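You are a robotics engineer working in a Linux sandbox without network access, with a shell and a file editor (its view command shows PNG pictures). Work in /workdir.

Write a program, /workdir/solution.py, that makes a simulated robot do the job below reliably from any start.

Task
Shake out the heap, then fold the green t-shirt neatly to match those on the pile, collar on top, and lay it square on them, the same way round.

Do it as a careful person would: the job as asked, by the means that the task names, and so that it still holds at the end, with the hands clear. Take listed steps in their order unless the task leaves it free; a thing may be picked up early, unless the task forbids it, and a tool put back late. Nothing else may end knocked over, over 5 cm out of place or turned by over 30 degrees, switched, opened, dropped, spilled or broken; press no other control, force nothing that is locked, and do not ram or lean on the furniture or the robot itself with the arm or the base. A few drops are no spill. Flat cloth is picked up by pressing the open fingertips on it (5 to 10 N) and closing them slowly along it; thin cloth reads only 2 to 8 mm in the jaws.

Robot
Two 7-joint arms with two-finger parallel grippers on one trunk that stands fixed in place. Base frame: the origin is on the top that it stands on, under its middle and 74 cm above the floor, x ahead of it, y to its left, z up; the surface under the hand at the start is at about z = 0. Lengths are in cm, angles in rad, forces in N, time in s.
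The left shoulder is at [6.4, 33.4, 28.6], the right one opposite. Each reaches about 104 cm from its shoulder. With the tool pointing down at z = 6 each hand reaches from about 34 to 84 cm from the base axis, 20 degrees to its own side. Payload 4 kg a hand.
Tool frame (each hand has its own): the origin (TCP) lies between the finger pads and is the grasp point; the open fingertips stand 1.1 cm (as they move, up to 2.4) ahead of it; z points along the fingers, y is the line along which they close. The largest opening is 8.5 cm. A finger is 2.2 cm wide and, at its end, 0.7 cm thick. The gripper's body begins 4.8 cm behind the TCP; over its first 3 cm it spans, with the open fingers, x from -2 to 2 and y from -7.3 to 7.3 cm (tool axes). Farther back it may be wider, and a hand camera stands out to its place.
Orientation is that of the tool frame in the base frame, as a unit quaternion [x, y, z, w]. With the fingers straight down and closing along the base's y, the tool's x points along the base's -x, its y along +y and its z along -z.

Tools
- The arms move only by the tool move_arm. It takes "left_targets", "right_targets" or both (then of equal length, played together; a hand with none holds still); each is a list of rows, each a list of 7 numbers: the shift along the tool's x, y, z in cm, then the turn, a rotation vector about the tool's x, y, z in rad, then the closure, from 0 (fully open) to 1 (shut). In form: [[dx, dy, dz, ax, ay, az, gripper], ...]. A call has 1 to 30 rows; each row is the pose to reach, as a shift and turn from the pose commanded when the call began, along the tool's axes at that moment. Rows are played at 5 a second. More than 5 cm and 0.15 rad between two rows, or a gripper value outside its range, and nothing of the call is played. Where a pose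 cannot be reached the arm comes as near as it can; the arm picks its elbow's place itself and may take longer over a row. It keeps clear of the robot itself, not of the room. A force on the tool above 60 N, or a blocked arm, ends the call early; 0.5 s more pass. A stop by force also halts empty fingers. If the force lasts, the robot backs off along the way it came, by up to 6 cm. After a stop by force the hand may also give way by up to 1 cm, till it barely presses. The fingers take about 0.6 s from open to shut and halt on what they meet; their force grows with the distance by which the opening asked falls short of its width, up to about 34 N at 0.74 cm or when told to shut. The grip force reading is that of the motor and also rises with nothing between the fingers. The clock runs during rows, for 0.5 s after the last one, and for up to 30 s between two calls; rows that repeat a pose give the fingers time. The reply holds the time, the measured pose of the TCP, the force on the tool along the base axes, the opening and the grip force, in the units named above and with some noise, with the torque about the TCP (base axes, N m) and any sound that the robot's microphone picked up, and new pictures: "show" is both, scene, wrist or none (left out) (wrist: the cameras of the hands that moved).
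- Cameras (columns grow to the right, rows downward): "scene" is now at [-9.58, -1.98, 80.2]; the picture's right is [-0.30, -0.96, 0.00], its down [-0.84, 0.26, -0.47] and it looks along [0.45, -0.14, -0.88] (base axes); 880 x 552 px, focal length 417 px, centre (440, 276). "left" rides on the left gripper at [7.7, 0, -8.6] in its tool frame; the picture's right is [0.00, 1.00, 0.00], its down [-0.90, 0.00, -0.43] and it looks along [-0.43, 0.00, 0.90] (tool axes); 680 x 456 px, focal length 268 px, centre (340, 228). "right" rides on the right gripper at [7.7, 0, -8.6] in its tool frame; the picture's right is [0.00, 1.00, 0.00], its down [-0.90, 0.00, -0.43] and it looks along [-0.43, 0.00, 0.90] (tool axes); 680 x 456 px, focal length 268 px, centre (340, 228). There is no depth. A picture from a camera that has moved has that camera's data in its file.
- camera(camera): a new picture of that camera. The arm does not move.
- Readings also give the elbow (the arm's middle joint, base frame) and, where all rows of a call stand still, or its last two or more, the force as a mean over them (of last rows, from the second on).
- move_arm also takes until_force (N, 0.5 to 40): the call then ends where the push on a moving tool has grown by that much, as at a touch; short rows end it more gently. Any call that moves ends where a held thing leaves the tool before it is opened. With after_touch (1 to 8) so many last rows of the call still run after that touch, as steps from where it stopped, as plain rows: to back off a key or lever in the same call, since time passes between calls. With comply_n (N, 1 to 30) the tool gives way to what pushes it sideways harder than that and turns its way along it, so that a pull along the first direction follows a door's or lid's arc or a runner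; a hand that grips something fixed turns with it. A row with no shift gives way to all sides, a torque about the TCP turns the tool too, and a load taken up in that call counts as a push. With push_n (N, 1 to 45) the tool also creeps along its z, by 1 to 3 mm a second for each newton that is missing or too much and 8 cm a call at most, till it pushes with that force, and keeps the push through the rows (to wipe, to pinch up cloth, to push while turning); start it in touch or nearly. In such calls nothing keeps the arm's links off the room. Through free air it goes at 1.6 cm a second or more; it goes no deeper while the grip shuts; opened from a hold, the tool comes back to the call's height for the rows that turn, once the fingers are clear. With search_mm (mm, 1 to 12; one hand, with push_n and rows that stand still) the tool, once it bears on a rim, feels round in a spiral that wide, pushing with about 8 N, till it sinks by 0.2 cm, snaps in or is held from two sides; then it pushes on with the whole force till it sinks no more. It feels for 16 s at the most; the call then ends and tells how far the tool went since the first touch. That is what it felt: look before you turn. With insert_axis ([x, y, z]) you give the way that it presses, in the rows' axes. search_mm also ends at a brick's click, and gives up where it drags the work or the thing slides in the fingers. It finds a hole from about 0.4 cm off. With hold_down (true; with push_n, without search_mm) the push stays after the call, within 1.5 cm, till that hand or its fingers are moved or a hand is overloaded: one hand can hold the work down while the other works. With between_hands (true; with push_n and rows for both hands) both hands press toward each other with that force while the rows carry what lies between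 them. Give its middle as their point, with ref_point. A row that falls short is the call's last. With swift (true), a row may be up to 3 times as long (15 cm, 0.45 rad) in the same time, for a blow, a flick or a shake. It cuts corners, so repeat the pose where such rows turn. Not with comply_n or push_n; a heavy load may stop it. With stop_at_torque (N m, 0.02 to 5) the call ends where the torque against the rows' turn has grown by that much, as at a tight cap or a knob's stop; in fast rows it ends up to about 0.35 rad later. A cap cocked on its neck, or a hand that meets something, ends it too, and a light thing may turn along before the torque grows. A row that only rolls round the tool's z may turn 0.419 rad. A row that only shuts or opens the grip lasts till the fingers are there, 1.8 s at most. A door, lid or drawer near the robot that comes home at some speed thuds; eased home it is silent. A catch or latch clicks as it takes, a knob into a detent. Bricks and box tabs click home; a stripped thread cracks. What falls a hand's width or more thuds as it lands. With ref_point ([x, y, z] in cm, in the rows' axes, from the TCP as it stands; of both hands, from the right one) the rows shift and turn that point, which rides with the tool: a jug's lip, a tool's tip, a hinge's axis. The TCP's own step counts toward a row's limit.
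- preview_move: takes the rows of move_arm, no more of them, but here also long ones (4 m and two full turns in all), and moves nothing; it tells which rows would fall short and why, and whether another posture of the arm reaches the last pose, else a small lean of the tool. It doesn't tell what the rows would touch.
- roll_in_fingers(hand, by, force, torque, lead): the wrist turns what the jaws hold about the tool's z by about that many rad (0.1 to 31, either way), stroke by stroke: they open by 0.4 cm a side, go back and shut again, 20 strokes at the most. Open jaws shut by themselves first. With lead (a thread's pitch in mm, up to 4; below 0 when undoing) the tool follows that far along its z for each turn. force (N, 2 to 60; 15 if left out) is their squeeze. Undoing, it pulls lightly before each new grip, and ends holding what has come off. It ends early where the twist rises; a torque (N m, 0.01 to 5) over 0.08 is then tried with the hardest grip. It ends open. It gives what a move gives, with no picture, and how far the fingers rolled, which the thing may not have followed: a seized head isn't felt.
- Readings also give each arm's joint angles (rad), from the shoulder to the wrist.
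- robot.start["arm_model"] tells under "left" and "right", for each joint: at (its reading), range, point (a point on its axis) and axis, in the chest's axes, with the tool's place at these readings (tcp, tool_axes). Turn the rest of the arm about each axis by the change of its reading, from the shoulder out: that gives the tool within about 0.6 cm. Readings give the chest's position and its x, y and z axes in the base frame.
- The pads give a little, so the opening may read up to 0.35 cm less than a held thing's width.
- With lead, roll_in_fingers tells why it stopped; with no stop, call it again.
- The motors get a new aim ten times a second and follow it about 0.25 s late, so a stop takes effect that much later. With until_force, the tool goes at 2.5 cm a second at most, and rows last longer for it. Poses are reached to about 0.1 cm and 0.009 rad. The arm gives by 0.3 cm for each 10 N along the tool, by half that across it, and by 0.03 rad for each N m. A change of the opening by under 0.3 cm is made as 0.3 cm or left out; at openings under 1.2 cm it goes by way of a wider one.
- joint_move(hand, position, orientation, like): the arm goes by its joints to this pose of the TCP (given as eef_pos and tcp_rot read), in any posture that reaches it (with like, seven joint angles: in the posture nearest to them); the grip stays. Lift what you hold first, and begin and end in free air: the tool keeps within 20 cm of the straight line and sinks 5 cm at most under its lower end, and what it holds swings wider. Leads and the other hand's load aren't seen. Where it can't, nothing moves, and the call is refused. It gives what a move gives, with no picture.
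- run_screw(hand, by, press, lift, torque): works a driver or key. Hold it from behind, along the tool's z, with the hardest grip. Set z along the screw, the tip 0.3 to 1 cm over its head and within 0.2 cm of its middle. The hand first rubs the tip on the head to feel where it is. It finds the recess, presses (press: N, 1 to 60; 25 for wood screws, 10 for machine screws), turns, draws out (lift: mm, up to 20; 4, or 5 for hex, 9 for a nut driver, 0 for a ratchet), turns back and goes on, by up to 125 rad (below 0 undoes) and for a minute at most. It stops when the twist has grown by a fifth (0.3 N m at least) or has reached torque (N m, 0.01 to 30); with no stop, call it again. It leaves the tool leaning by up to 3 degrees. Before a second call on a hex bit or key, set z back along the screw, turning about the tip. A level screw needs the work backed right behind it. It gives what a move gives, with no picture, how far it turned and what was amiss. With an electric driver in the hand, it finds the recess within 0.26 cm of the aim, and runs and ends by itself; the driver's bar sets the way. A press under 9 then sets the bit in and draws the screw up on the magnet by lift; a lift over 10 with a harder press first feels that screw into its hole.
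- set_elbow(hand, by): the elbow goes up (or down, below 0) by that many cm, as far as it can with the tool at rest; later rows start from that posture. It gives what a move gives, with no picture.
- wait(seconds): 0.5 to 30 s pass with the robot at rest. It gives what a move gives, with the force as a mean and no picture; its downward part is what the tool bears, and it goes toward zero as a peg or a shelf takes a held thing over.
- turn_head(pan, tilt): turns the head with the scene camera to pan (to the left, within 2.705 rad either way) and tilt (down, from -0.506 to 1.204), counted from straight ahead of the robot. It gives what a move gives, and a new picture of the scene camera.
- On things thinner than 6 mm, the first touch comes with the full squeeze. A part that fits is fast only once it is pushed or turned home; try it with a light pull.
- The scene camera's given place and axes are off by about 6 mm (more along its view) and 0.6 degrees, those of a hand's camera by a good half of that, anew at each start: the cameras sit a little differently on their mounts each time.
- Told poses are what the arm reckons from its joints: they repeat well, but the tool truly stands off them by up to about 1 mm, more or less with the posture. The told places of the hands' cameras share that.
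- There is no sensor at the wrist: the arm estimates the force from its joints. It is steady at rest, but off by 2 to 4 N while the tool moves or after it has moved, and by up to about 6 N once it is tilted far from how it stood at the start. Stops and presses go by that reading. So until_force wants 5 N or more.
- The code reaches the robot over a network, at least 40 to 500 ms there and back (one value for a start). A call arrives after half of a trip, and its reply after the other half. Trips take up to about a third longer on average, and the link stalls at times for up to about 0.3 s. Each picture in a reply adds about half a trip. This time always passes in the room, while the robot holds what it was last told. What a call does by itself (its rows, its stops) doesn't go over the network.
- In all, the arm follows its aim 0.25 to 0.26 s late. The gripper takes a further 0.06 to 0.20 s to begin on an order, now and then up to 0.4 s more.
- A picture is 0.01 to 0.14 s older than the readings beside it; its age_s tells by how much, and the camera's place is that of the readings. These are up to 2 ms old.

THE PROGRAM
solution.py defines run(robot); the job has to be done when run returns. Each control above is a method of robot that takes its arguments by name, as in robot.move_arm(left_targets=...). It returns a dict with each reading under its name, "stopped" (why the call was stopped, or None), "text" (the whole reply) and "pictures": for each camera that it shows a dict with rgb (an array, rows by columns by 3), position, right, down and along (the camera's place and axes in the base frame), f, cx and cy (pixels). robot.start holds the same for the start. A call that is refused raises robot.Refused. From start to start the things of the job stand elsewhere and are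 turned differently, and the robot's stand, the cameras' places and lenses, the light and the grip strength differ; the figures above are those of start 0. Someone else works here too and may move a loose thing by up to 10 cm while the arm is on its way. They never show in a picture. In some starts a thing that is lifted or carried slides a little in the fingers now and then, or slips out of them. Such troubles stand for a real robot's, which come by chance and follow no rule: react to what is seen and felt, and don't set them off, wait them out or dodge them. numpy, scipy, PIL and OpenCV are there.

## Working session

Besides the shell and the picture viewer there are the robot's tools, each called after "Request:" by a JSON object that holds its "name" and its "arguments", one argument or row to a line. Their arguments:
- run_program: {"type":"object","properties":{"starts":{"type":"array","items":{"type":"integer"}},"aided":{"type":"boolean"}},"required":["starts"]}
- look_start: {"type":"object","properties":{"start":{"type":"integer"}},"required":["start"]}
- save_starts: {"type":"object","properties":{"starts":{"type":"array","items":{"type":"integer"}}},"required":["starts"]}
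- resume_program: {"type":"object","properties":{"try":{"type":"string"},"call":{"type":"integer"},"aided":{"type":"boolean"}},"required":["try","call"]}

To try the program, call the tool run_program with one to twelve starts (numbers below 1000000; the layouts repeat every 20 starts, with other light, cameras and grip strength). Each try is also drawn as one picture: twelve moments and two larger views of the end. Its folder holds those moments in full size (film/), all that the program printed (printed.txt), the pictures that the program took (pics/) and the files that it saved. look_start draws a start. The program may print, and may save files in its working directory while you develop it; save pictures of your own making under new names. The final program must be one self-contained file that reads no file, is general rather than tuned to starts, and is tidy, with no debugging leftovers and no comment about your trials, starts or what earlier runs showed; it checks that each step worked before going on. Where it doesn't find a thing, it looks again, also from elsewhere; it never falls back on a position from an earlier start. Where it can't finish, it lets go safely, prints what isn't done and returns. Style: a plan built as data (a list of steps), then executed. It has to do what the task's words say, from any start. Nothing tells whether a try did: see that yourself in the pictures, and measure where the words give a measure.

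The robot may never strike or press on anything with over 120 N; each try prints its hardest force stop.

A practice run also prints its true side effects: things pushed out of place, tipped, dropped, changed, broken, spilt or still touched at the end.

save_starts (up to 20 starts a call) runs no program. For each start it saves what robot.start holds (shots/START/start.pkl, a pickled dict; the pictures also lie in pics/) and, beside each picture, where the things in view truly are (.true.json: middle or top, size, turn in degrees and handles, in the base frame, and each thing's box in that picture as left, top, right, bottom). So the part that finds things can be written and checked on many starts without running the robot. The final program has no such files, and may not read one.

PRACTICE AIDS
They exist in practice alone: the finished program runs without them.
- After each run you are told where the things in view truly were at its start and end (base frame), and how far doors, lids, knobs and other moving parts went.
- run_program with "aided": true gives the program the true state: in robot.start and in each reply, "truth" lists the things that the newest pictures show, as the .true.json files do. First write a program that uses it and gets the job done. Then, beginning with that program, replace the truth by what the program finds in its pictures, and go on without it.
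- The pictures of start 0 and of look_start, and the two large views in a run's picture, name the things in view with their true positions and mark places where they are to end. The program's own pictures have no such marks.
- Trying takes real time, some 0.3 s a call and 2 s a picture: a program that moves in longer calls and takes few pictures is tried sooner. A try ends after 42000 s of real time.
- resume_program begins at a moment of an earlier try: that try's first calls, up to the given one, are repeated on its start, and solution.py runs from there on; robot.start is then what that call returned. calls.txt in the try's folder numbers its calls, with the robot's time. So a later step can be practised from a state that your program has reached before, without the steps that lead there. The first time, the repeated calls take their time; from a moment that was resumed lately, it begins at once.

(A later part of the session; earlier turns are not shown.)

View /workdir/pics/m0.png

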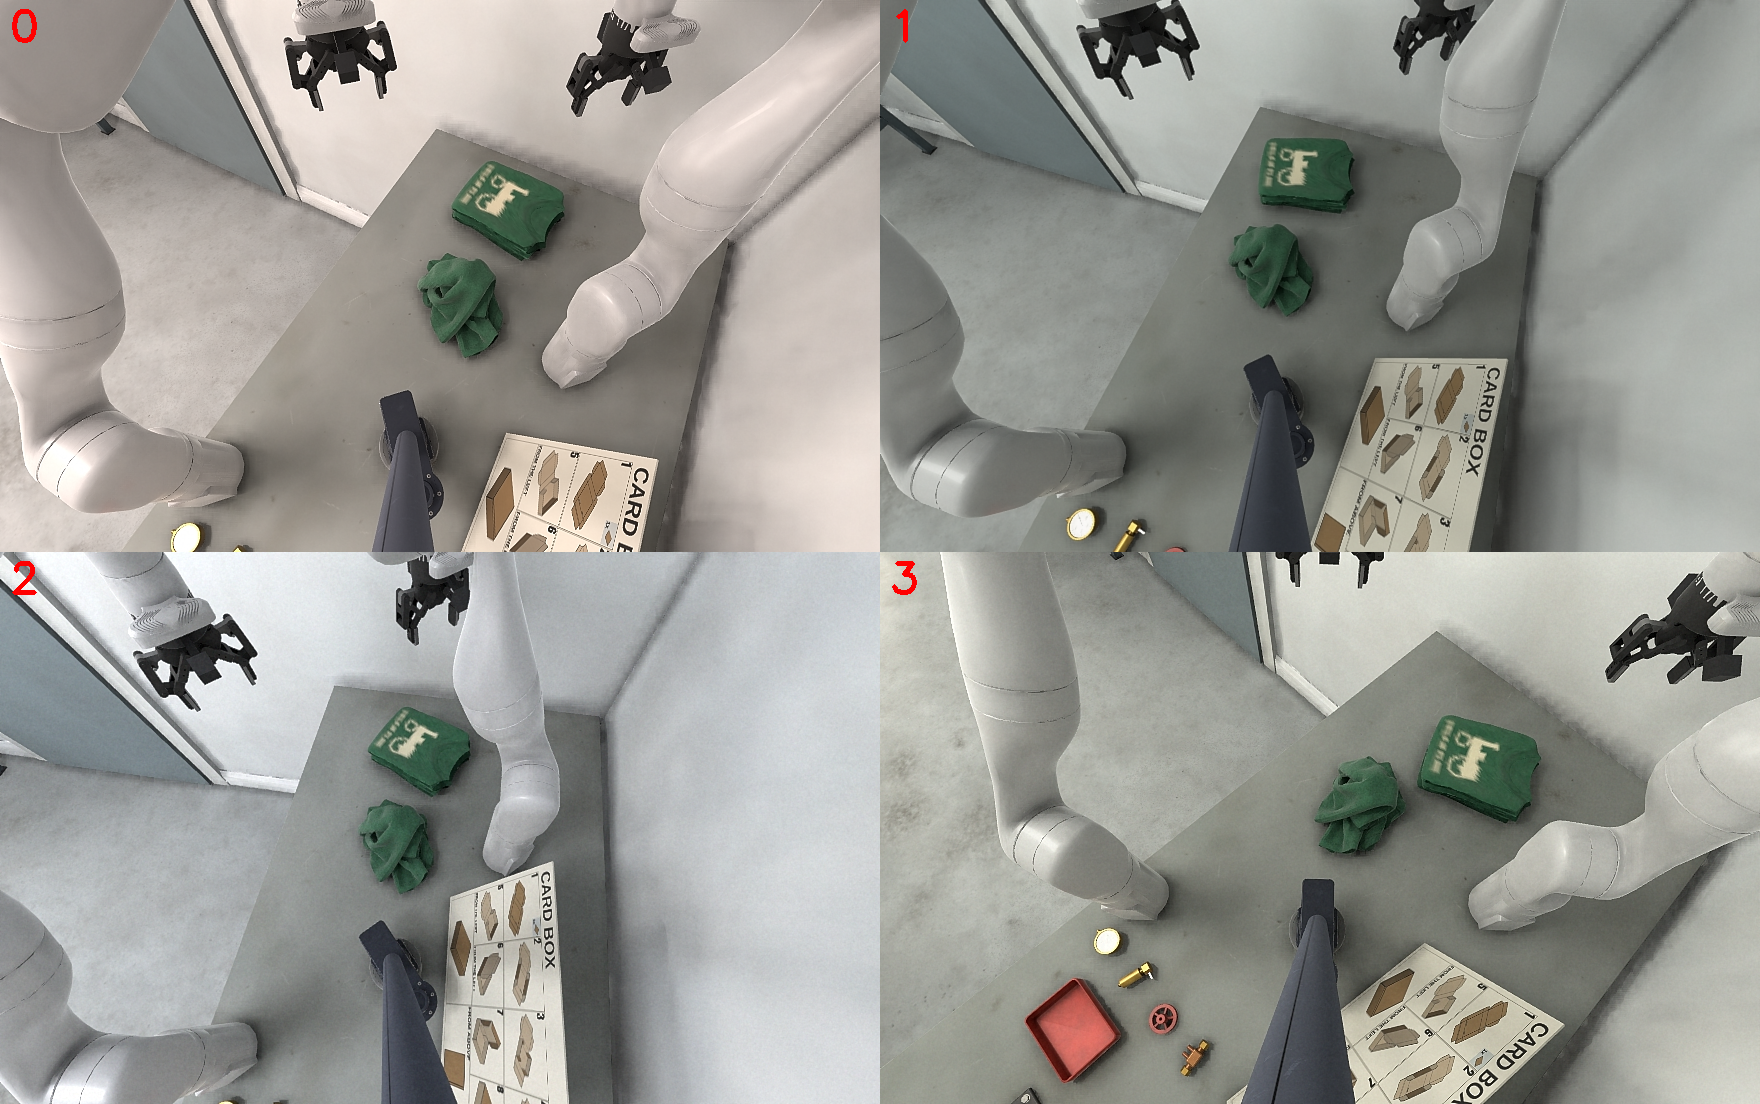

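View /workdir/pics/m1.png

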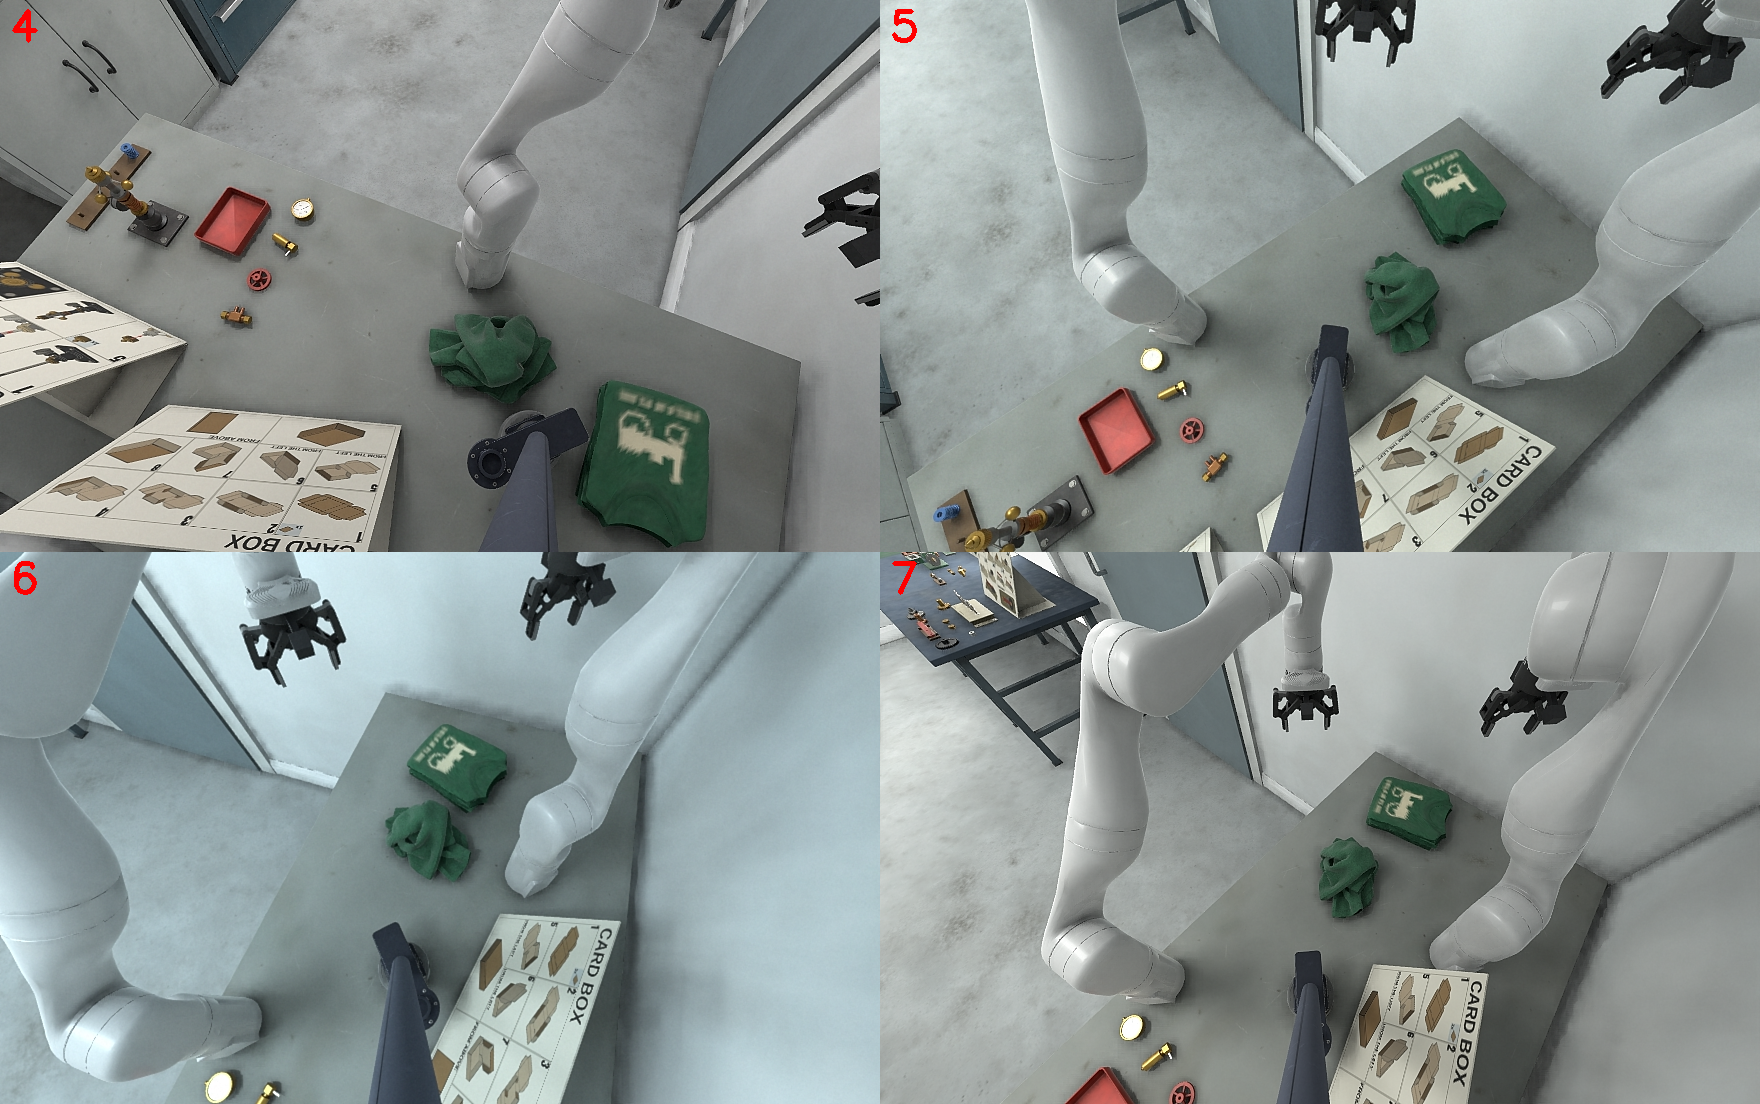

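View /workdir/pics/m2.png

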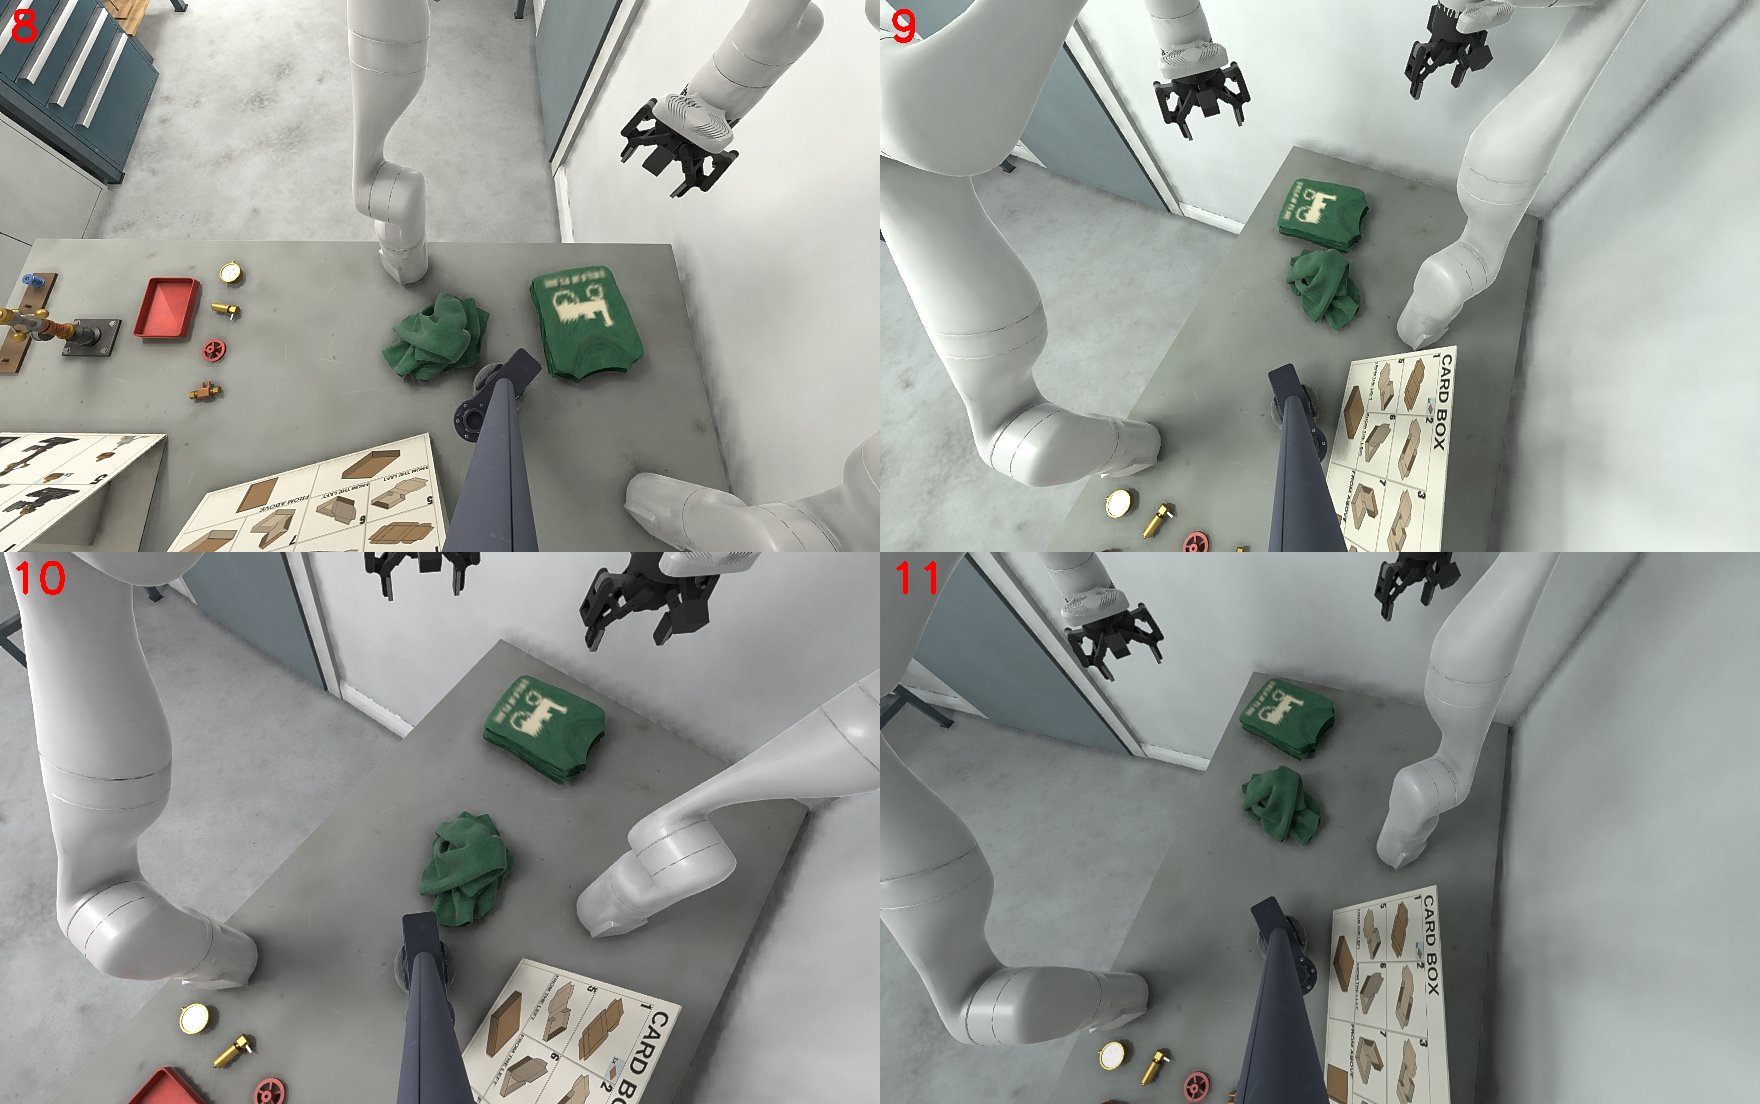

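```bash
cd /workdir; mkdir -p dev; cat > dev/common.py <<'E'
import pickle, json, numpy as np, cv2
def load(i):
    s=pickle.load(open(f'/workdir/shots/{i}/start.pkl','rb'))
    T={}
    for c in ['scene','left','right']:
        for t in json.load(open(f'/workdir/shots/{i}/pics/000_{c}.true.json'))['things']:
            T[(t['name'],tuple(t['centre']))]=t
    return s,list(T.values())
def proj(p,P):
    d=np.asarray(P,float)-np.asarray(p['position'])
    z=d@np.asarray(p['along'])
    return np.stack([p['cx']+p['f']*(d@np.asarray(p['right']))/z,p['cy']+p['f']*(d@np.asarray(p['down']))/z],-1)
def unproj(p,uv,z=0):
    uv=np.asarray(uv,float)
    r=np.asarray(p['along'])+((uv[...,0:1]-p['cx'])*np.asarray(p['right'])+(uv[...,1:2]-p['cy'])*np.asarray(p['down']))/p['f']
    o=np.asarray(p['position'])
    return o+r*((z-o[2])/r[...,2:3])
def ortho(p,x0=-40,x1=80,y0=-80,y1=60,res=4,z=0,grid=True):
    xs=x1-(np.arange(int((x1-x0)*res))+.5)/res; ys=y1-(np.arange(int((y1-y0)*res))+.5)/res
    X,Y=np.meshgrid(xs,ys,indexing='ij')
    uv=proj(p,np.stack([X,Y,X*0+z],-1)).astype(np.float32)
    im=cv2.remap(p['rgb'],uv[...,0],uv[...,1],cv2.INTER_LINEAR)
    if grid:
        o=im.copy()
        for x in range(int(np.ceil(x0/10)*10),int(x1)+1,10):
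            r=int((x1-x)*res); cv2.line(o,(0,r),(im.shape[1],r),(255,255,0) if x else (255,0,0),1); cv2.putText(im,str(x),(2,r-2),0,.35,(255,0,255),1);cv2.putText(o,str(x),(2,r-2),0,.35,(255,0,255),1)
        for y in range(int(np.ceil(y0/10)*10),int(y1)+1,10):
            c=int((y1-y)*res); cv2.line(o,(c,0),(c,im.shape[0]),(255,255,0) if y else (255,0,0),1); cv2.putText(im,str(y),(c+2,10),0,.35,(255,0,255),1);cv2.putText(o,str(y),(c+2,10),0,.35,(255,0,255),1)
        im=cv2.addWeighted(im,.75,o,.25,0)
    return im
def loadpic(path):
    p=json.load(open(path[:-4]+'.json')); p={k:(np.array(v) if isinstance(v,list) else v) for k,v in p.items()}
    p['rgb']=cv2.imread(path)[...,::-1].copy(); return p
def tile(ims,n):
    h=max(i.shape[0] for i in ims); w=max(i.shape[1] for i in ims)
    ims=[np.pad(i,((0,h-i.shape[0]),(0,w-i.shape[1]),(0,0))) for i in ims]
    while len(ims)%n: ims.append(ims[0]*0)
    return np.vstack([np.hstack(ims[k:k+n]) for k in range(0,len(ims),n)])
def save(path,im): cv2.imwrite(path,im[...,::-1])
E
cd dev; python3 - <<'E'
from common import *
ims=[]
for i in range(20):
    s,T=load(i)
    im=ortho(s['pictures']['scene'],res=2.8)
    cv2.putText(im,str(i),(20,40),0,1,(255,0,0),2)
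    ims.append(im)
    t=T[0]
    c=np.array(t['centre']);n=np.array(t['neck']);a=np.arctan2(*(n-c)[1::-1])
    R=np.array([[np.cos(a),np.sin(a),0],[-np.sin(a),np.cos(a),0],[0,0,1]])
    print(i,round(np.degrees(a)),((np.array(t['own_corners'])-c*[1,1,0])@R.T).round(1).tolist())
save('../pics/o0.png',tile(ims,5))
E
```

```text
0 -144 [[-7.5, -2.7, 0.1], [-1.0, 0.2, 0.1], [7.2, -8.2, 0.1], [-7.3, 6.0, 0.1]]
1 -139 [[-7.4, -2.8, 0.1], [-0.9, 0.1, 0.1], [7.3, -8.2, 0.1], [-7.2, 5.9, 0.1]]
2 -160 [[-7.5, -2.8, 0.1], [-0.9, 0.1, 0.1], [7.2, -8.2, 0.1], [-7.2, 5.9, 0.1]]
3 -172 [[-7.5, -2.9, 0.1], [-0.9, 0.1, 0.1], [7.4, -8.2, 0.1], [-7.3, 5.8, 0.1]]
4 -174 [[-7.5, -2.8, 0.1], [-0.9, 0.1, 0.1], [7.2, -8.2, 0.1], [-7.2, 5.9, 0.1]]
5 -132 [[-7.5, -2.8, 0.1], [-1.0, 0.2, 0.1], [7.1, -8.3, 0.1], [-7.2, 6.0, 0.1]]
6 -126 [[-7.5, -2.7, 0.1], [-0.9, 0.2, 0.1], [7.2, -8.2, 0.1], [-7.2, 6.0, 0.1]]
7 -154 [[-7.5, -2.7, 0.1], [-0.9, 0.2, 0.1], [7.2, -8.2, 0.1], [-7.2, 6.0, 0.1]]
8 -159 [[-7.5, -2.8, 0.1], [-0.9, 0.1, 0.1], [7.2, -8.2, 0.1], [-7.3, 5.9, 0.1]]
9 -139 [[-7.5, -2.9, 0.1], [-0.9, 0.2, 0.1], [7.2, -8.3, 0.1], [-7.2, 5.9, 0.1]]
10 -170 [[-7.5, -2.9, 0.1], [-0.9, 0.1, 0.1], [7.2, -8.2, 0.1], [-7.2, 5.9, 0.1]]
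11 -131 [[-7.5, -2.8, 0.1], [-0.8, 0.1, 0.1], [7.2, -8.3, 0.1], [-7.3, 5.9, 0.1]]
12 -134 [[-7.5, -2.7, 0.1], [-0.9, 0.2, 0.1], [7.2, -8.2, 0.1], [-7.2, 6.0, 0.1]]
13 -157 [[-7.4, -2.7, 0.1], [-0.9, 0.2, 0.1], [7.2, -8.1, 0.1], [-7.2, 6.0, 0.1]]
14 -126 [[-7.5, -2.9, 0.1], [-1.0, 0.2, 0.1], [7.2, -8.2, 0.1], [-7.4, 5.9, 0.1]]
15 -131 [[-7.5, -2.8, 0.1], [-1.0, 0.2, 0.1], [7.1, -8.2, 0.1], [-7.3, 6.0, 0.1]]
16 -161 [[-7.6, -2.8, 0.1], [-1.0, 0.1, 0.1], [7.2, -8.3, 0.1], [-7.3, 5.9, 0.1]]
17 -159 [[-7.5, -2.8, 0.1], [-0.9, 0.1, 0.1], [7.2, -8.2, 0.1], [-7.2, 6.0, 0.1]]
18 -133 [[-7.4, -2.7, 0.1], [-0.8, 0.2, 0.1], [7.2, -8.2, 0.1], [-7.2, 6.0, 0.1]]
19 -174 [[-7.5, -2.9, 0.1], [-0.9, 0.1, 0.1], [7.2, -8.2, 0.1], [-7.2, 5.8, 0.1]]
```

View /workdir/pics/o0.png

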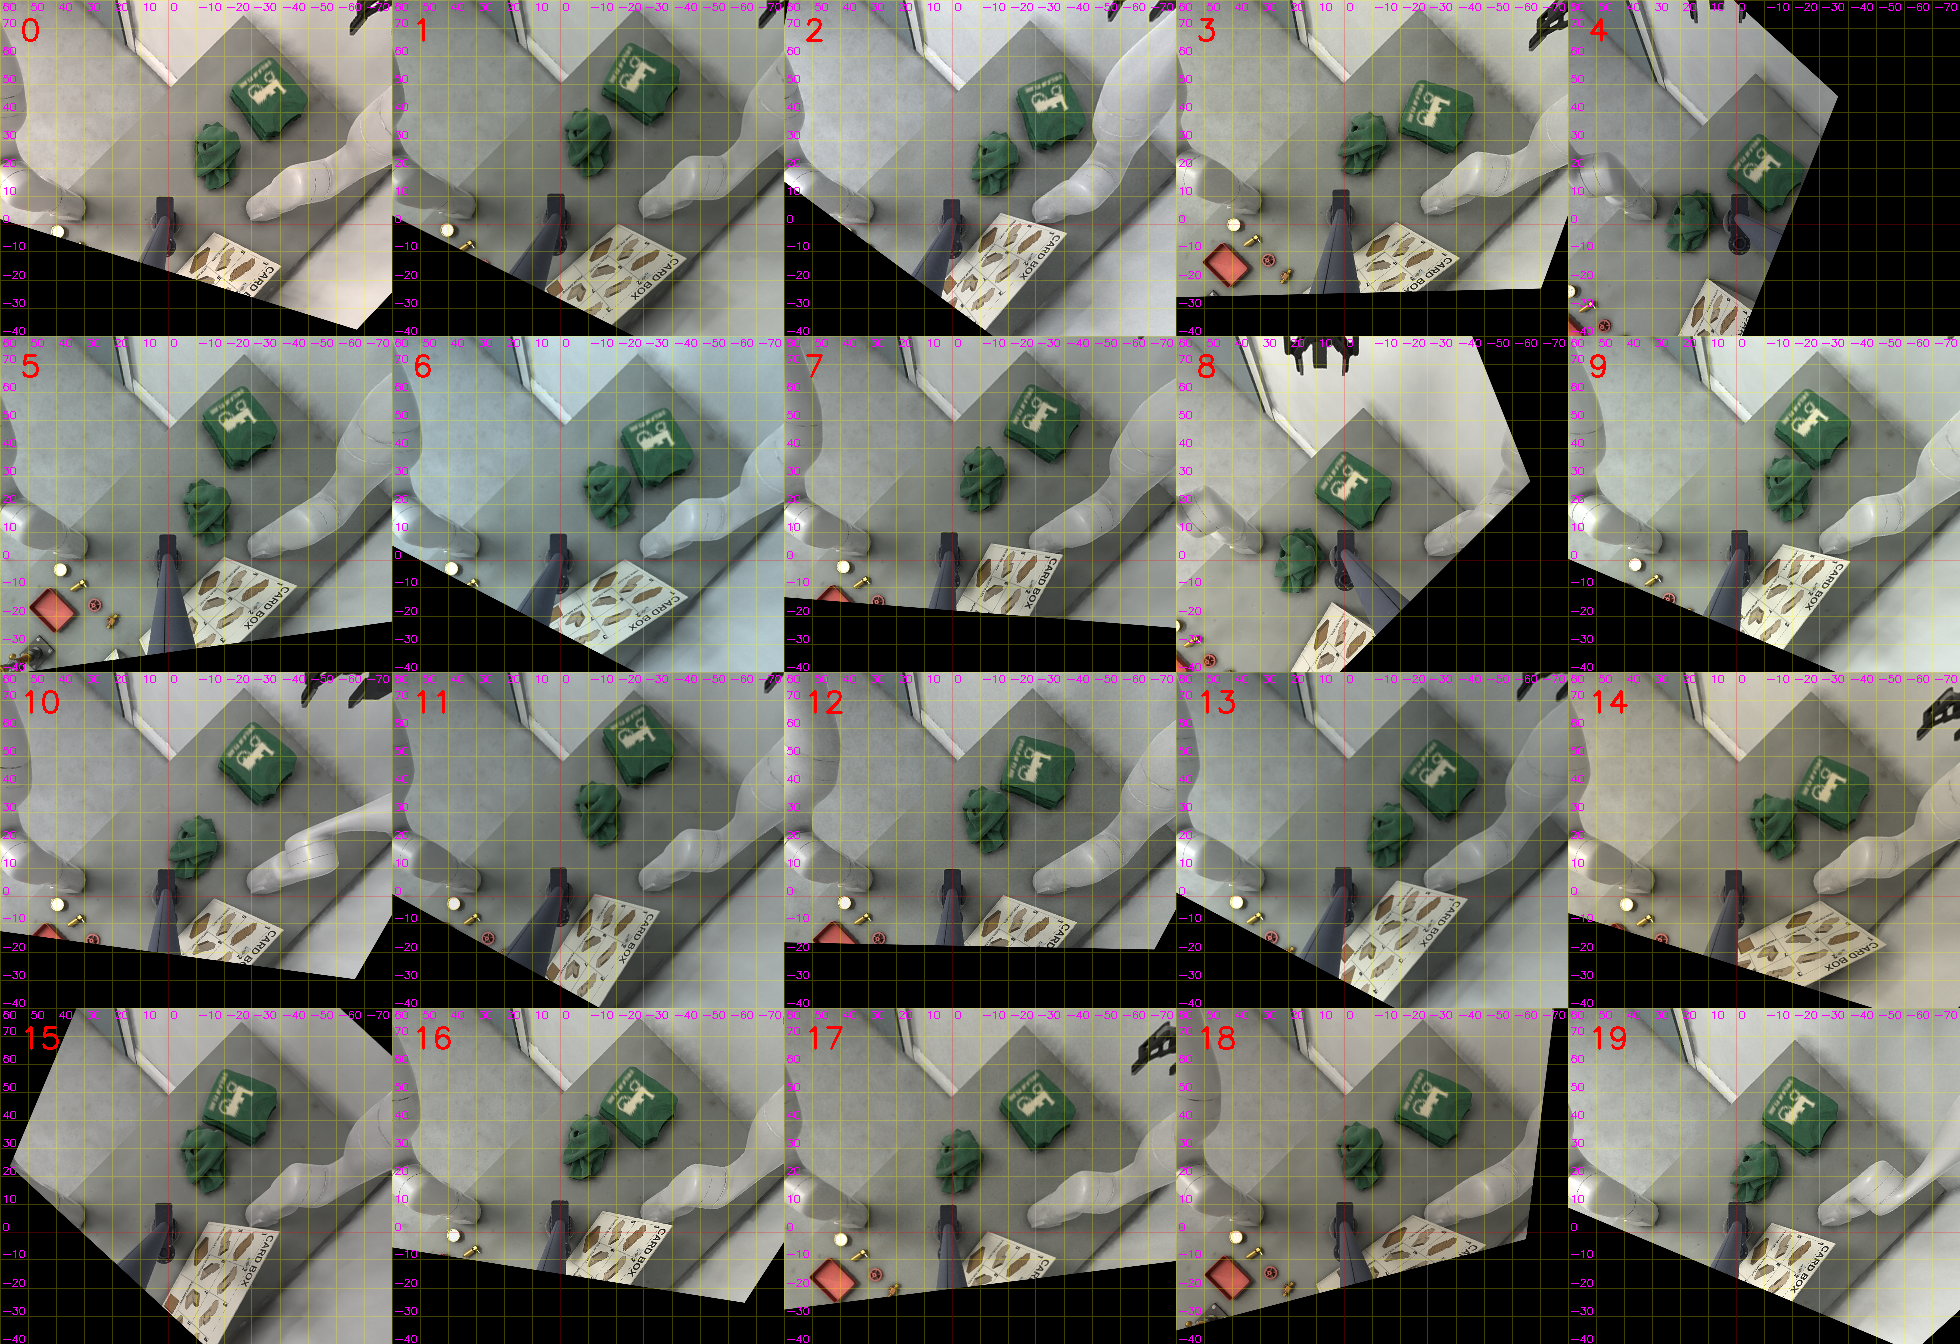

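```bash
cd /workdir/dev; cat > lib0.py <<'E'
import time
import numpy as np
import cv2
from scipy.spatial.transform import Rotation as Rot, Slerp

HANDS = ("left", "right")

def unit(v):
    v = np.asarray(v, float)
    return v / np.linalg.norm(v)

def frame(z, x):
    z = unit(z); x = np.asarray(x, float); x = unit(x - z * (x @ z))
    return np.column_stack([x, np.cross(z, x), z])

def down(yaw, tilt=0.0):
    """camera side (tool x) toward compass angle yaw (deg); tilt leans the fingers toward that side"""
    a = np.radians(yaw); d = np.array([np.cos(a), np.sin(a), 0]); t = np.radians(tilt)
    return frame(np.array([0, 0, -np.cos(t)]) + d * np.sin(t), d * np.cos(t) + np.array([0, 0, np.sin(t)]))

class Rig:
    def __init__(s, robot):
        s.robot = robot; s.r = robot.start
        s.grip = {h: 0.0 if s.r[h + "_width"] > 8 else (1.0 if s.r[h + "_width"] < 2 else 1 - s.r[h + "_width"] / 8.5) for h in HANDS}
        s.t0 = time.time()
    def pos(s, h): return np.array(s.r[h + "_eef_pos"], float)
    def rot(s, h): return Rot.from_quat(s.r[h + "_tcp_rot"]).as_matrix()
    def note(s, r, tag=""):
        if "left_eef_pos" in r: s.r = r
        print(f"[{tag}] t={r.get('t')} real={time.time()-s.t0:.0f} stop={r.get('stopped')}", *[f"\n    {h} p={r[h+'_eef_pos']} F={r[h+'_force']} w={r[h+'_width']} g={r[h+'_grip_force']} q={r[h+'_joint angles']} el={r[h+'_elbow']}" for h in HANDS if h+'_eef_pos' in r])
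        return r
    def play(s, paths, tag="", **kw):
        n = len(next(iter(paths.values())))
        for k in range(0, n, 30):
            args = {}
            for h, path in paths.items():
                p0, R0 = s.pos(h), s.rot(h)
                args[h + "_targets"] = [[*map(float, R0.T @ (p - p0)), *map(float, Rot.from_matrix(R0.T @ R).as_rotvec()), float(g)] for p, R, g in path[k:k + 30]]
                s.grip[h] = path[k:k + 30][-1][2]
            r = s.note(s.robot.move_arm(**args, **kw), tag)
            if r["stopped"]: print(r["text"]); break
        return r
    def go(s, step=4.5, turn=0.14, tag="", hold=0, **kw):
        ways = {h: kw.pop(h) for h in HANDS if h in kw}
        ways = {h: (w if isinstance(w, list) else [w]) for h, w in ways.items()}
        cur = {h: (s.pos(h), s.rot(h), s.grip[h]) for h in ways}
        paths = {h: [] for h in ways}
        for k in range(len(next(iter(ways.values())))):
            nxt = {}
            for h in ways:
                w = tuple(ways[h][k]) + (None,) * 3
                nxt[h] = tuple(c if v is None else np.asarray(v, float) for c, v in zip(cur[h], w))
            n = max(1, *[int(np.ceil(max(np.linalg.norm(nxt[h][0] - cur[h][0]) / step, Rot.from_matrix(cur[h][1].T @ nxt[h][1]).magnitude() / turn))) for h in ways])
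            for h in ways:
                (p0, R0, g0), (p1, R1, g1) = cur[h], nxt[h]
                w = Rot.from_matrix(R0.T @ R1).as_rotvec()
                paths[h] += [(p0 + (p1 - p0) * t, R0 @ Rot.from_rotvec(w * t).as_matrix(), float(g0 + (g1 - g0) * t)) for t in np.arange(1, n + 1) / n]
            cur = nxt
        for h in ways: paths[h] += [paths[h][-1]] * hold
        return s.play(paths, tag, **kw)
    def look(s, cam):
        return s.robot.camera(camera=cam)["pictures"][cam]
    def head(s, pan, tilt):
        return s.note(s.robot.turn_head(pan=pan, tilt=tilt), "head")["pictures"]["scene"]
E
cat > p1.py <<'E'
def run(robot):
    g = Rig(robot)
    T = [t for t in robot.start["truth"]["things"]] if isinstance(robot.start["truth"], dict) else robot.start["truth"]
    c = np.array([t for t in T if "club" in t["name"]][0]["centre"])
    g.go(right=([35, -45, 40],), left=([c[0] + 4, c[1], 20], down(180)), show="both")
    g.go(left=([c[0] + 3, c[1] + 1, 6.5],), tag="down")
    g.go(left=(None, None, 1), tag="shut", show="wrist")
    g.go(left=([27, -8, 30],), tag="lift", show="both")
    r = g.go(left=([35, -3, 55],), tag="lift", show="both")
    print(r["text"]); print(r.get("truth"))
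    g.head(0, 0.85)
E
cat lib0.py p1.py > ../solution.py; python3 -c "import mujoco; print(mujoco.__version__)"
```

```text
3.10.0
```

Request:
{"name": "run_program", "arguments": {
  "starts": [0],
  "aided": true
}}

```text
start 0: the program ran to its end; ended at 14 s after 6 calls; force stops 0; side effects: ts shirt is still touched; picture: runs/002_start0/film.png
truly, at the start (base frame, cm): green club t-shirt middle [24.3, -17.7, 3.4], its own corners (two of the hem, then the upper outer ends) [[28.8, -11.1, 0.1], [25.2, -17.3, 0.1], [13.7, -15.3, 0.1], [33.7, -18.3, 0.1]], the middle of its top edge [17.0, -23.0, 0.8], 19% lying open; folded green t-shirt middle [42.0, -34.9, 5.2], turned 129.0 degrees; folded green t-shirt middle [40.8, -35.2, 3.1], turned 130.0 degrees; folded green t-shirt middle [41.5, -35.0, 1.0], turned 128.0 degrees
truly, at the end (base frame, cm): green club t-shirt middle [31.8, -3.4, 42.0], its own corners (two of the hem, then the upper outer ends) [[34.8, -0.2, 36.0], [32.7, -3.9, 39.6], [25.1, -2.6, 31.5], [38.1, -1.8, 29.3]], the middle of its top edge [29.4, -5.8, 33.1], 11% lying open; folded green t-shirt middle [42.0, -34.9, 5.2], turned 129.0 degrees; folded green t-shirt middle [40.8, -35.2, 3.1], turned 130.0 degrees; folded green t-shirt middle [41.5, -35.0, 1.0], turned 128.0 degrees
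0.375, -0.04, 1.417, 0.016, 1.349, 2.032] el=[13.88, 19.7, 67.7] 
    right p=[34.99, -44.99, 40.0] F=[-0.7, -1.2, -0.1] w=8.51 g=0.0 q=[0.216, -0.021, 0.604, 1.58, 0.012, 1.58, -2.756] el=[5.61, -33.81, 70.69]
[lift] t=11.8 real=346 stop=None 
    left p=[33.5, -3.82, 50.32] F=[0.8, -1.7, -0.1] w=0.83 g=29.8 q=[0.93, 0.44, 0.012, 0.646, -0.009, 2.049, 2.218] el=[17.2, 18.9, 66.59] 
    right p=[34.99, -44.98, 40.01] F=[-0.6, -1.3, 0.0] w=8.51 g=0.0 q=[0.216, -0.023, 0.602, 1.58, 0.012, 1.58, -2.756] el=[5.61, -33.81, 70.69]
t: 11.8
left_eef_pos: [33.5, -3.82, 50.32]
left_tcp_rot: [0.0, 1.0, -0.003, 0.001]
left_force: [0.8, -1.7, -0.1]
left_torque: [0.25, 0.07, 0.06]
left_width: 0.83
left_grip_force: 29.8
left_joint angles: [0.93, 0.44, 0.012, 0.646, -0.009, 2.049, 2.218]
left_elbow: [17.2, 18.9, 66.59]
left hand out of reach, approached as far as the arm can: row 5 (row 5: joint 6 at its end (1 is at the shoulder); short by 0.5 cm and 0.0 rad)
right_eef_pos: [34.99, -44.98, 40.01]
right_tcp_rot: [0.0, 1.0, 0.0, 0.001]
right_force: [-0.6, -1.3, 0.0]
right_torque: [0.16, -0.04, -0.13]
right_width: 8.51
right_grip_force: 0.0
right_joint angles: [0.216, -0.023, 0.602, 1.58, 0.012, 1.58, -2.756]
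right_elbow: [5.61, -33.81, 70.69]
left joints allow a turn about the tool's z of: [0.873, -5.411]
chest position: [0.02, -0.0, 28.6]
chest axes: [[1.0, 0.0, 0.0], [0.0, 1.0, 0.0], [0.0, 0.0, 1.0]]
head pan, tilt: [-0.3, 1.08]
[{'name': 'green club t-shirt', 'centre': [31.8, -3.4, 41.9], 'corners': [[29.7, 4.9, 41.1], [26.8, -9.1, 37.9], [34.6, -9.3, 33.2], [38.1, 3.1, 37.4]], 'top_z': 53.3, 'own_corners': [[34.7, -0.1, 36.0], [32.6, -3.8, 39.6], [25.1, -2.6, 31.4], [37.8, -1.8, 29.2]], 'lies_open': 0.11, 'neck': [29.4, -5.7, 33.1]}, {'name': 'folded green t-shirt', 'centre': [42.0, -34.9, 5.2], 'size': [18.9, 22.9, 2.1], 'yaw': 129.0, 'tilt': 0, 'foot_top_z': [4.2, 6.2]}, {'name': 'folded green t-shirt', 'centre': [40.8, -35.2, 3.1], 'size': [18.9, 22.9, 2.1], 'yaw': 130.0, 'tilt': 0, 'foot_top_z': [1.8, 4.3]}, {'name': 'folded green t-shirt', 'centre': [41.5, -35.0, 1.0], 'size': [18.9, 22.9, 2.1], 'yaw': 128.0, 'tilt': 0, 'foot_top_z': [-0.2, 2.2]}]
[head] t=13.4 real=459 stop=None 
    left p=[33.51, -3.84, 50.35] F=[0.7, -1.3, -0.6] w=0.83 g=29.7 q=[0.93, 0.442, 0.012, 0.642, -0.007, 2.051, 2.218] el=[17.2, 18.9, 66.59] 
    right p=[34.99, -44.99, 40.0] F=[-0.6, -1.1, -0.1] w=8.51 g=0.1 q=[0.216, -0.021, 0.604, 1.58, 0.012, 1.58, -2.756] el=[5.61, -33.81, 70.69]
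```

```bash
cd /workdir; ls -R runs | head -70; cat runs/002_start0/calls.txt; head -c 2500 runs/002_start0/printed.txt
```

```text
runs:
002_start0

runs/002_start0:
calls.txt
film
film.png
pics
printed.txt
solution.py

runs/002_start0/film:
00_0s.png
01_2s.png
02_2s.png
03_7s.png
04_7s.png
05_10s.png
06_10s.png
07_12s.png
08_12s.png
09_13s.png
10_13s.png
11_14s.png

runs/002_start0/pics:
000_left.json
000_left.png
000_right.json
000_right.png
000_scene.json
000_scene.png
001_left.json
001_left.png
001_right.json
001_right.png
001_scene.json
001_scene.png
003_left.json
003_left.png
005_left.json
005_left.png
005_scene.json
005_scene.png
006_left.json
006_left.png
006_scene.json
006_scene.png
007_scene.json
007_scene.png
1 2.0 s move_arm
2 3.7 s move_arm
3 7.1 s move_arm
4 9.8 s move_arm
5 11.8 s move_arm
6 13.4 s turn_head
[] t=2.0 real=5 stop=None 
    left p=[28.25, -17.73, 19.9] F=[0.9, -0.4, 0.4] w=8.51 g=0.0 q=[1.15, 0.665, -0.014, 1.26, 0.012, 1.218, 1.977] el=[17.1, 9.61, 61.71] 
    right p=[34.97, -44.97, 40.0] F=[0.1, -0.2, -0.6] w=8.51 g=0.1 q=[0.218, -0.024, 0.602, 1.581, 0.012, 1.578, -2.756] el=[5.51, -33.8, 70.71]
[down] t=3.7 real=17 stop=None 
    left p=[27.35, -16.69, 6.6] F=[0.3, -1.4, 0.8] w=8.51 g=0.1 q=[1.157, 0.799, -0.01, 1.478, 0.01, 0.864, 1.972] el=[18.6, 5.61, 57.91] 
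    right p=[34.99, -44.99, 39.99] F=[-0.6, -1.3, 0.0] w=8.51 g=0.1 q=[0.216, -0.021, 0.604, 1.58, 0.012, 1.58, -2.756] el=[5.61, -33.81, 70.69]
[shut] t=7.1 real=124 stop=None 
    left p=[27.33, -16.73, 6.62] F=[0.0, -1.4, 0.4] w=0.83 g=29.5 q=[1.157, 0.799, -0.01, 1.477, 0.01, 0.866, 1.97] el=[18.6, 5.61, 57.91] 
    right p=[34.99, -44.99, 40.0] F=[-0.7, -1.3, -0.1] w=8.51 g=0.1 q=[0.216, -0.021, 0.604, 1.58, 0.012, 1.58, -2.756] el=[5.61, -33.81, 70.69]
[lift] t=9.8 real=220 stop=None 
    left p=[26.96, -8.01, 29.88] F=[0.2, 0.0, -0.7] w=0.83 g=29.2 q=[1.068, 0.375, -0.04, 1.417, 0.016, 1.349, 2.032] el=[13.88, 19.7, 67.7] 
    right p=[34.99, -44.99, 40.0] F=[-0.7, -1.2, -0.1] w=8.51 g=0.0 q=[0.216, -0.021, 0.604, 1.58, 0.012, 1.58, -2.756] el=[5.61, -33.81, 70.69]
[lift] t=11.8 real=346 stop=None 
    left p=[33.5, -3.82, 50.32] F=[0.8, -1.7, -0.1] w=0.83 g=29.8 q=[0.93, 0.44, 0.012, 0.646, -0.009, 2.049, 2.218] el=[17.2, 18.9, 66.59] 
    right p=[34.99, -44.98, 40.01] F=[-0.6, -1.3, 0.0] w=8.51 g=0.0 q=[0.216, -0.023, 0.602, 1.58, 0.012, 1.58, -2.756] el=[5.61, -33.81, 70.69]
t: 11.8
left_eef_pos: [33.5, -3.82, 50.32]
left_tcp_rot: [0.0, 1.0, -0.003, 0.001]
left_force: [0.8, -1.7, -0.1]
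left_torque: [0.25, 0.07, 0.06]
left_width: 0.83
left_grip_force: 29.8
left_joint angles: [0.93, 0.44, 0.012, 0.646, -0.009, 2.049, 2.218]
left_elbow: [17.2, 18.9, 66.59]
left hand out of reach, approached as far as the arm can: row 5 (row 5: joint 6 at its end (1 is at the shoulder); short by 0.5 cm and 0.0 rad)
right_eef_pos: [34.99, -44.98, 40.01]
right_tcp_rot: [0.0, 1.0, 0.0, 0.001]
right_force: [-0.6, -1.3, 0.0]
right_torque: [0.16, -0.04, -0.13]
right_width: 8.51
right_grip_force: 0.0
right_joint angles: [0.216, -0.023, 0.602, 1.58, 0.012, 1.58, -2.756]
right_elbow: [5.61, -33.81, 70.69]
left joints allow a turn about the tool's z of: [0.873, -5.411]
chest position: [0.02, -0.0, 28.6]
chest axes: [[1.0, 0.0, 0.0], [0.0, 1.0, 0.0], [0.0, 0.0, 1.0]]
head pan, tilt: [-0.3, 1.08]
[{'name
```

View /workdir/runs/002_start0/film.png

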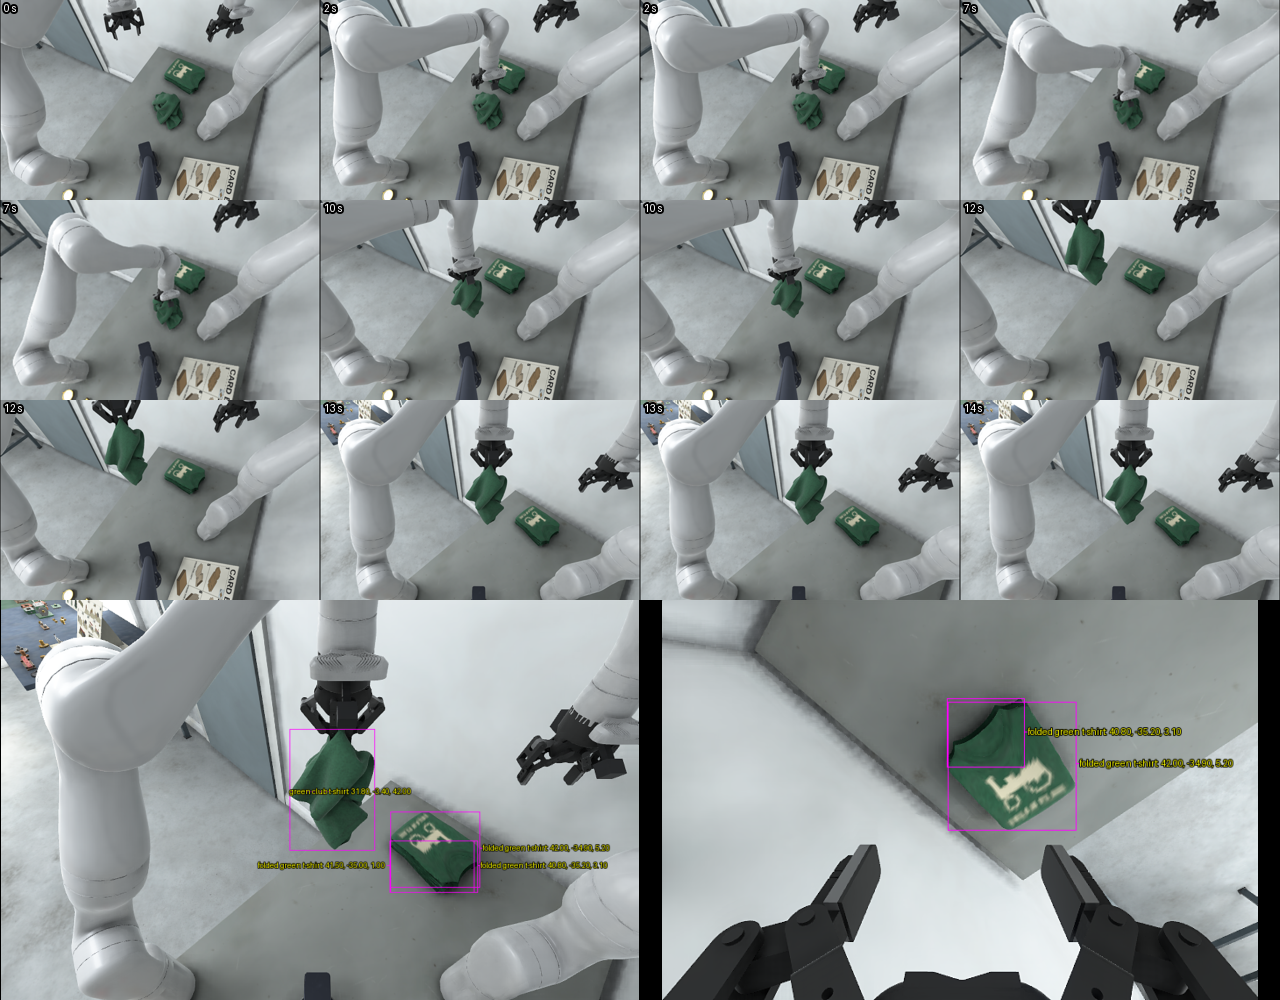

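```bash
cd /workdir/dev; python3 - <<'E'
from common import *
d='../runs/002_start0/pics/'
a=loadpic(d+'001_left.png')['rgb']; b=loadpic(d+'003_left.png')['rgb']; c=loadpic(d+'006_left.png')['rgb']; e=loadpic(d+'007_scene.png')['rgb']; f=loadpic(d+'001_right.png')['rgb']
z=lambda im,x0,y0,x1,y1,k: cv2.resize(im[y0:y1,x0:x1],None,fx=k,fy=k,interpolation=cv2.INTER_CUBIC)
gm=lambda im:(255*(im/255.)**.7).astype(np.uint8)
save('../pics/v.png',gm(tile([z(a,170,0,510,300,2.2),z(e,340,80,580,290,3.1),b,c],2)))
E
```

```text
(no output)
```

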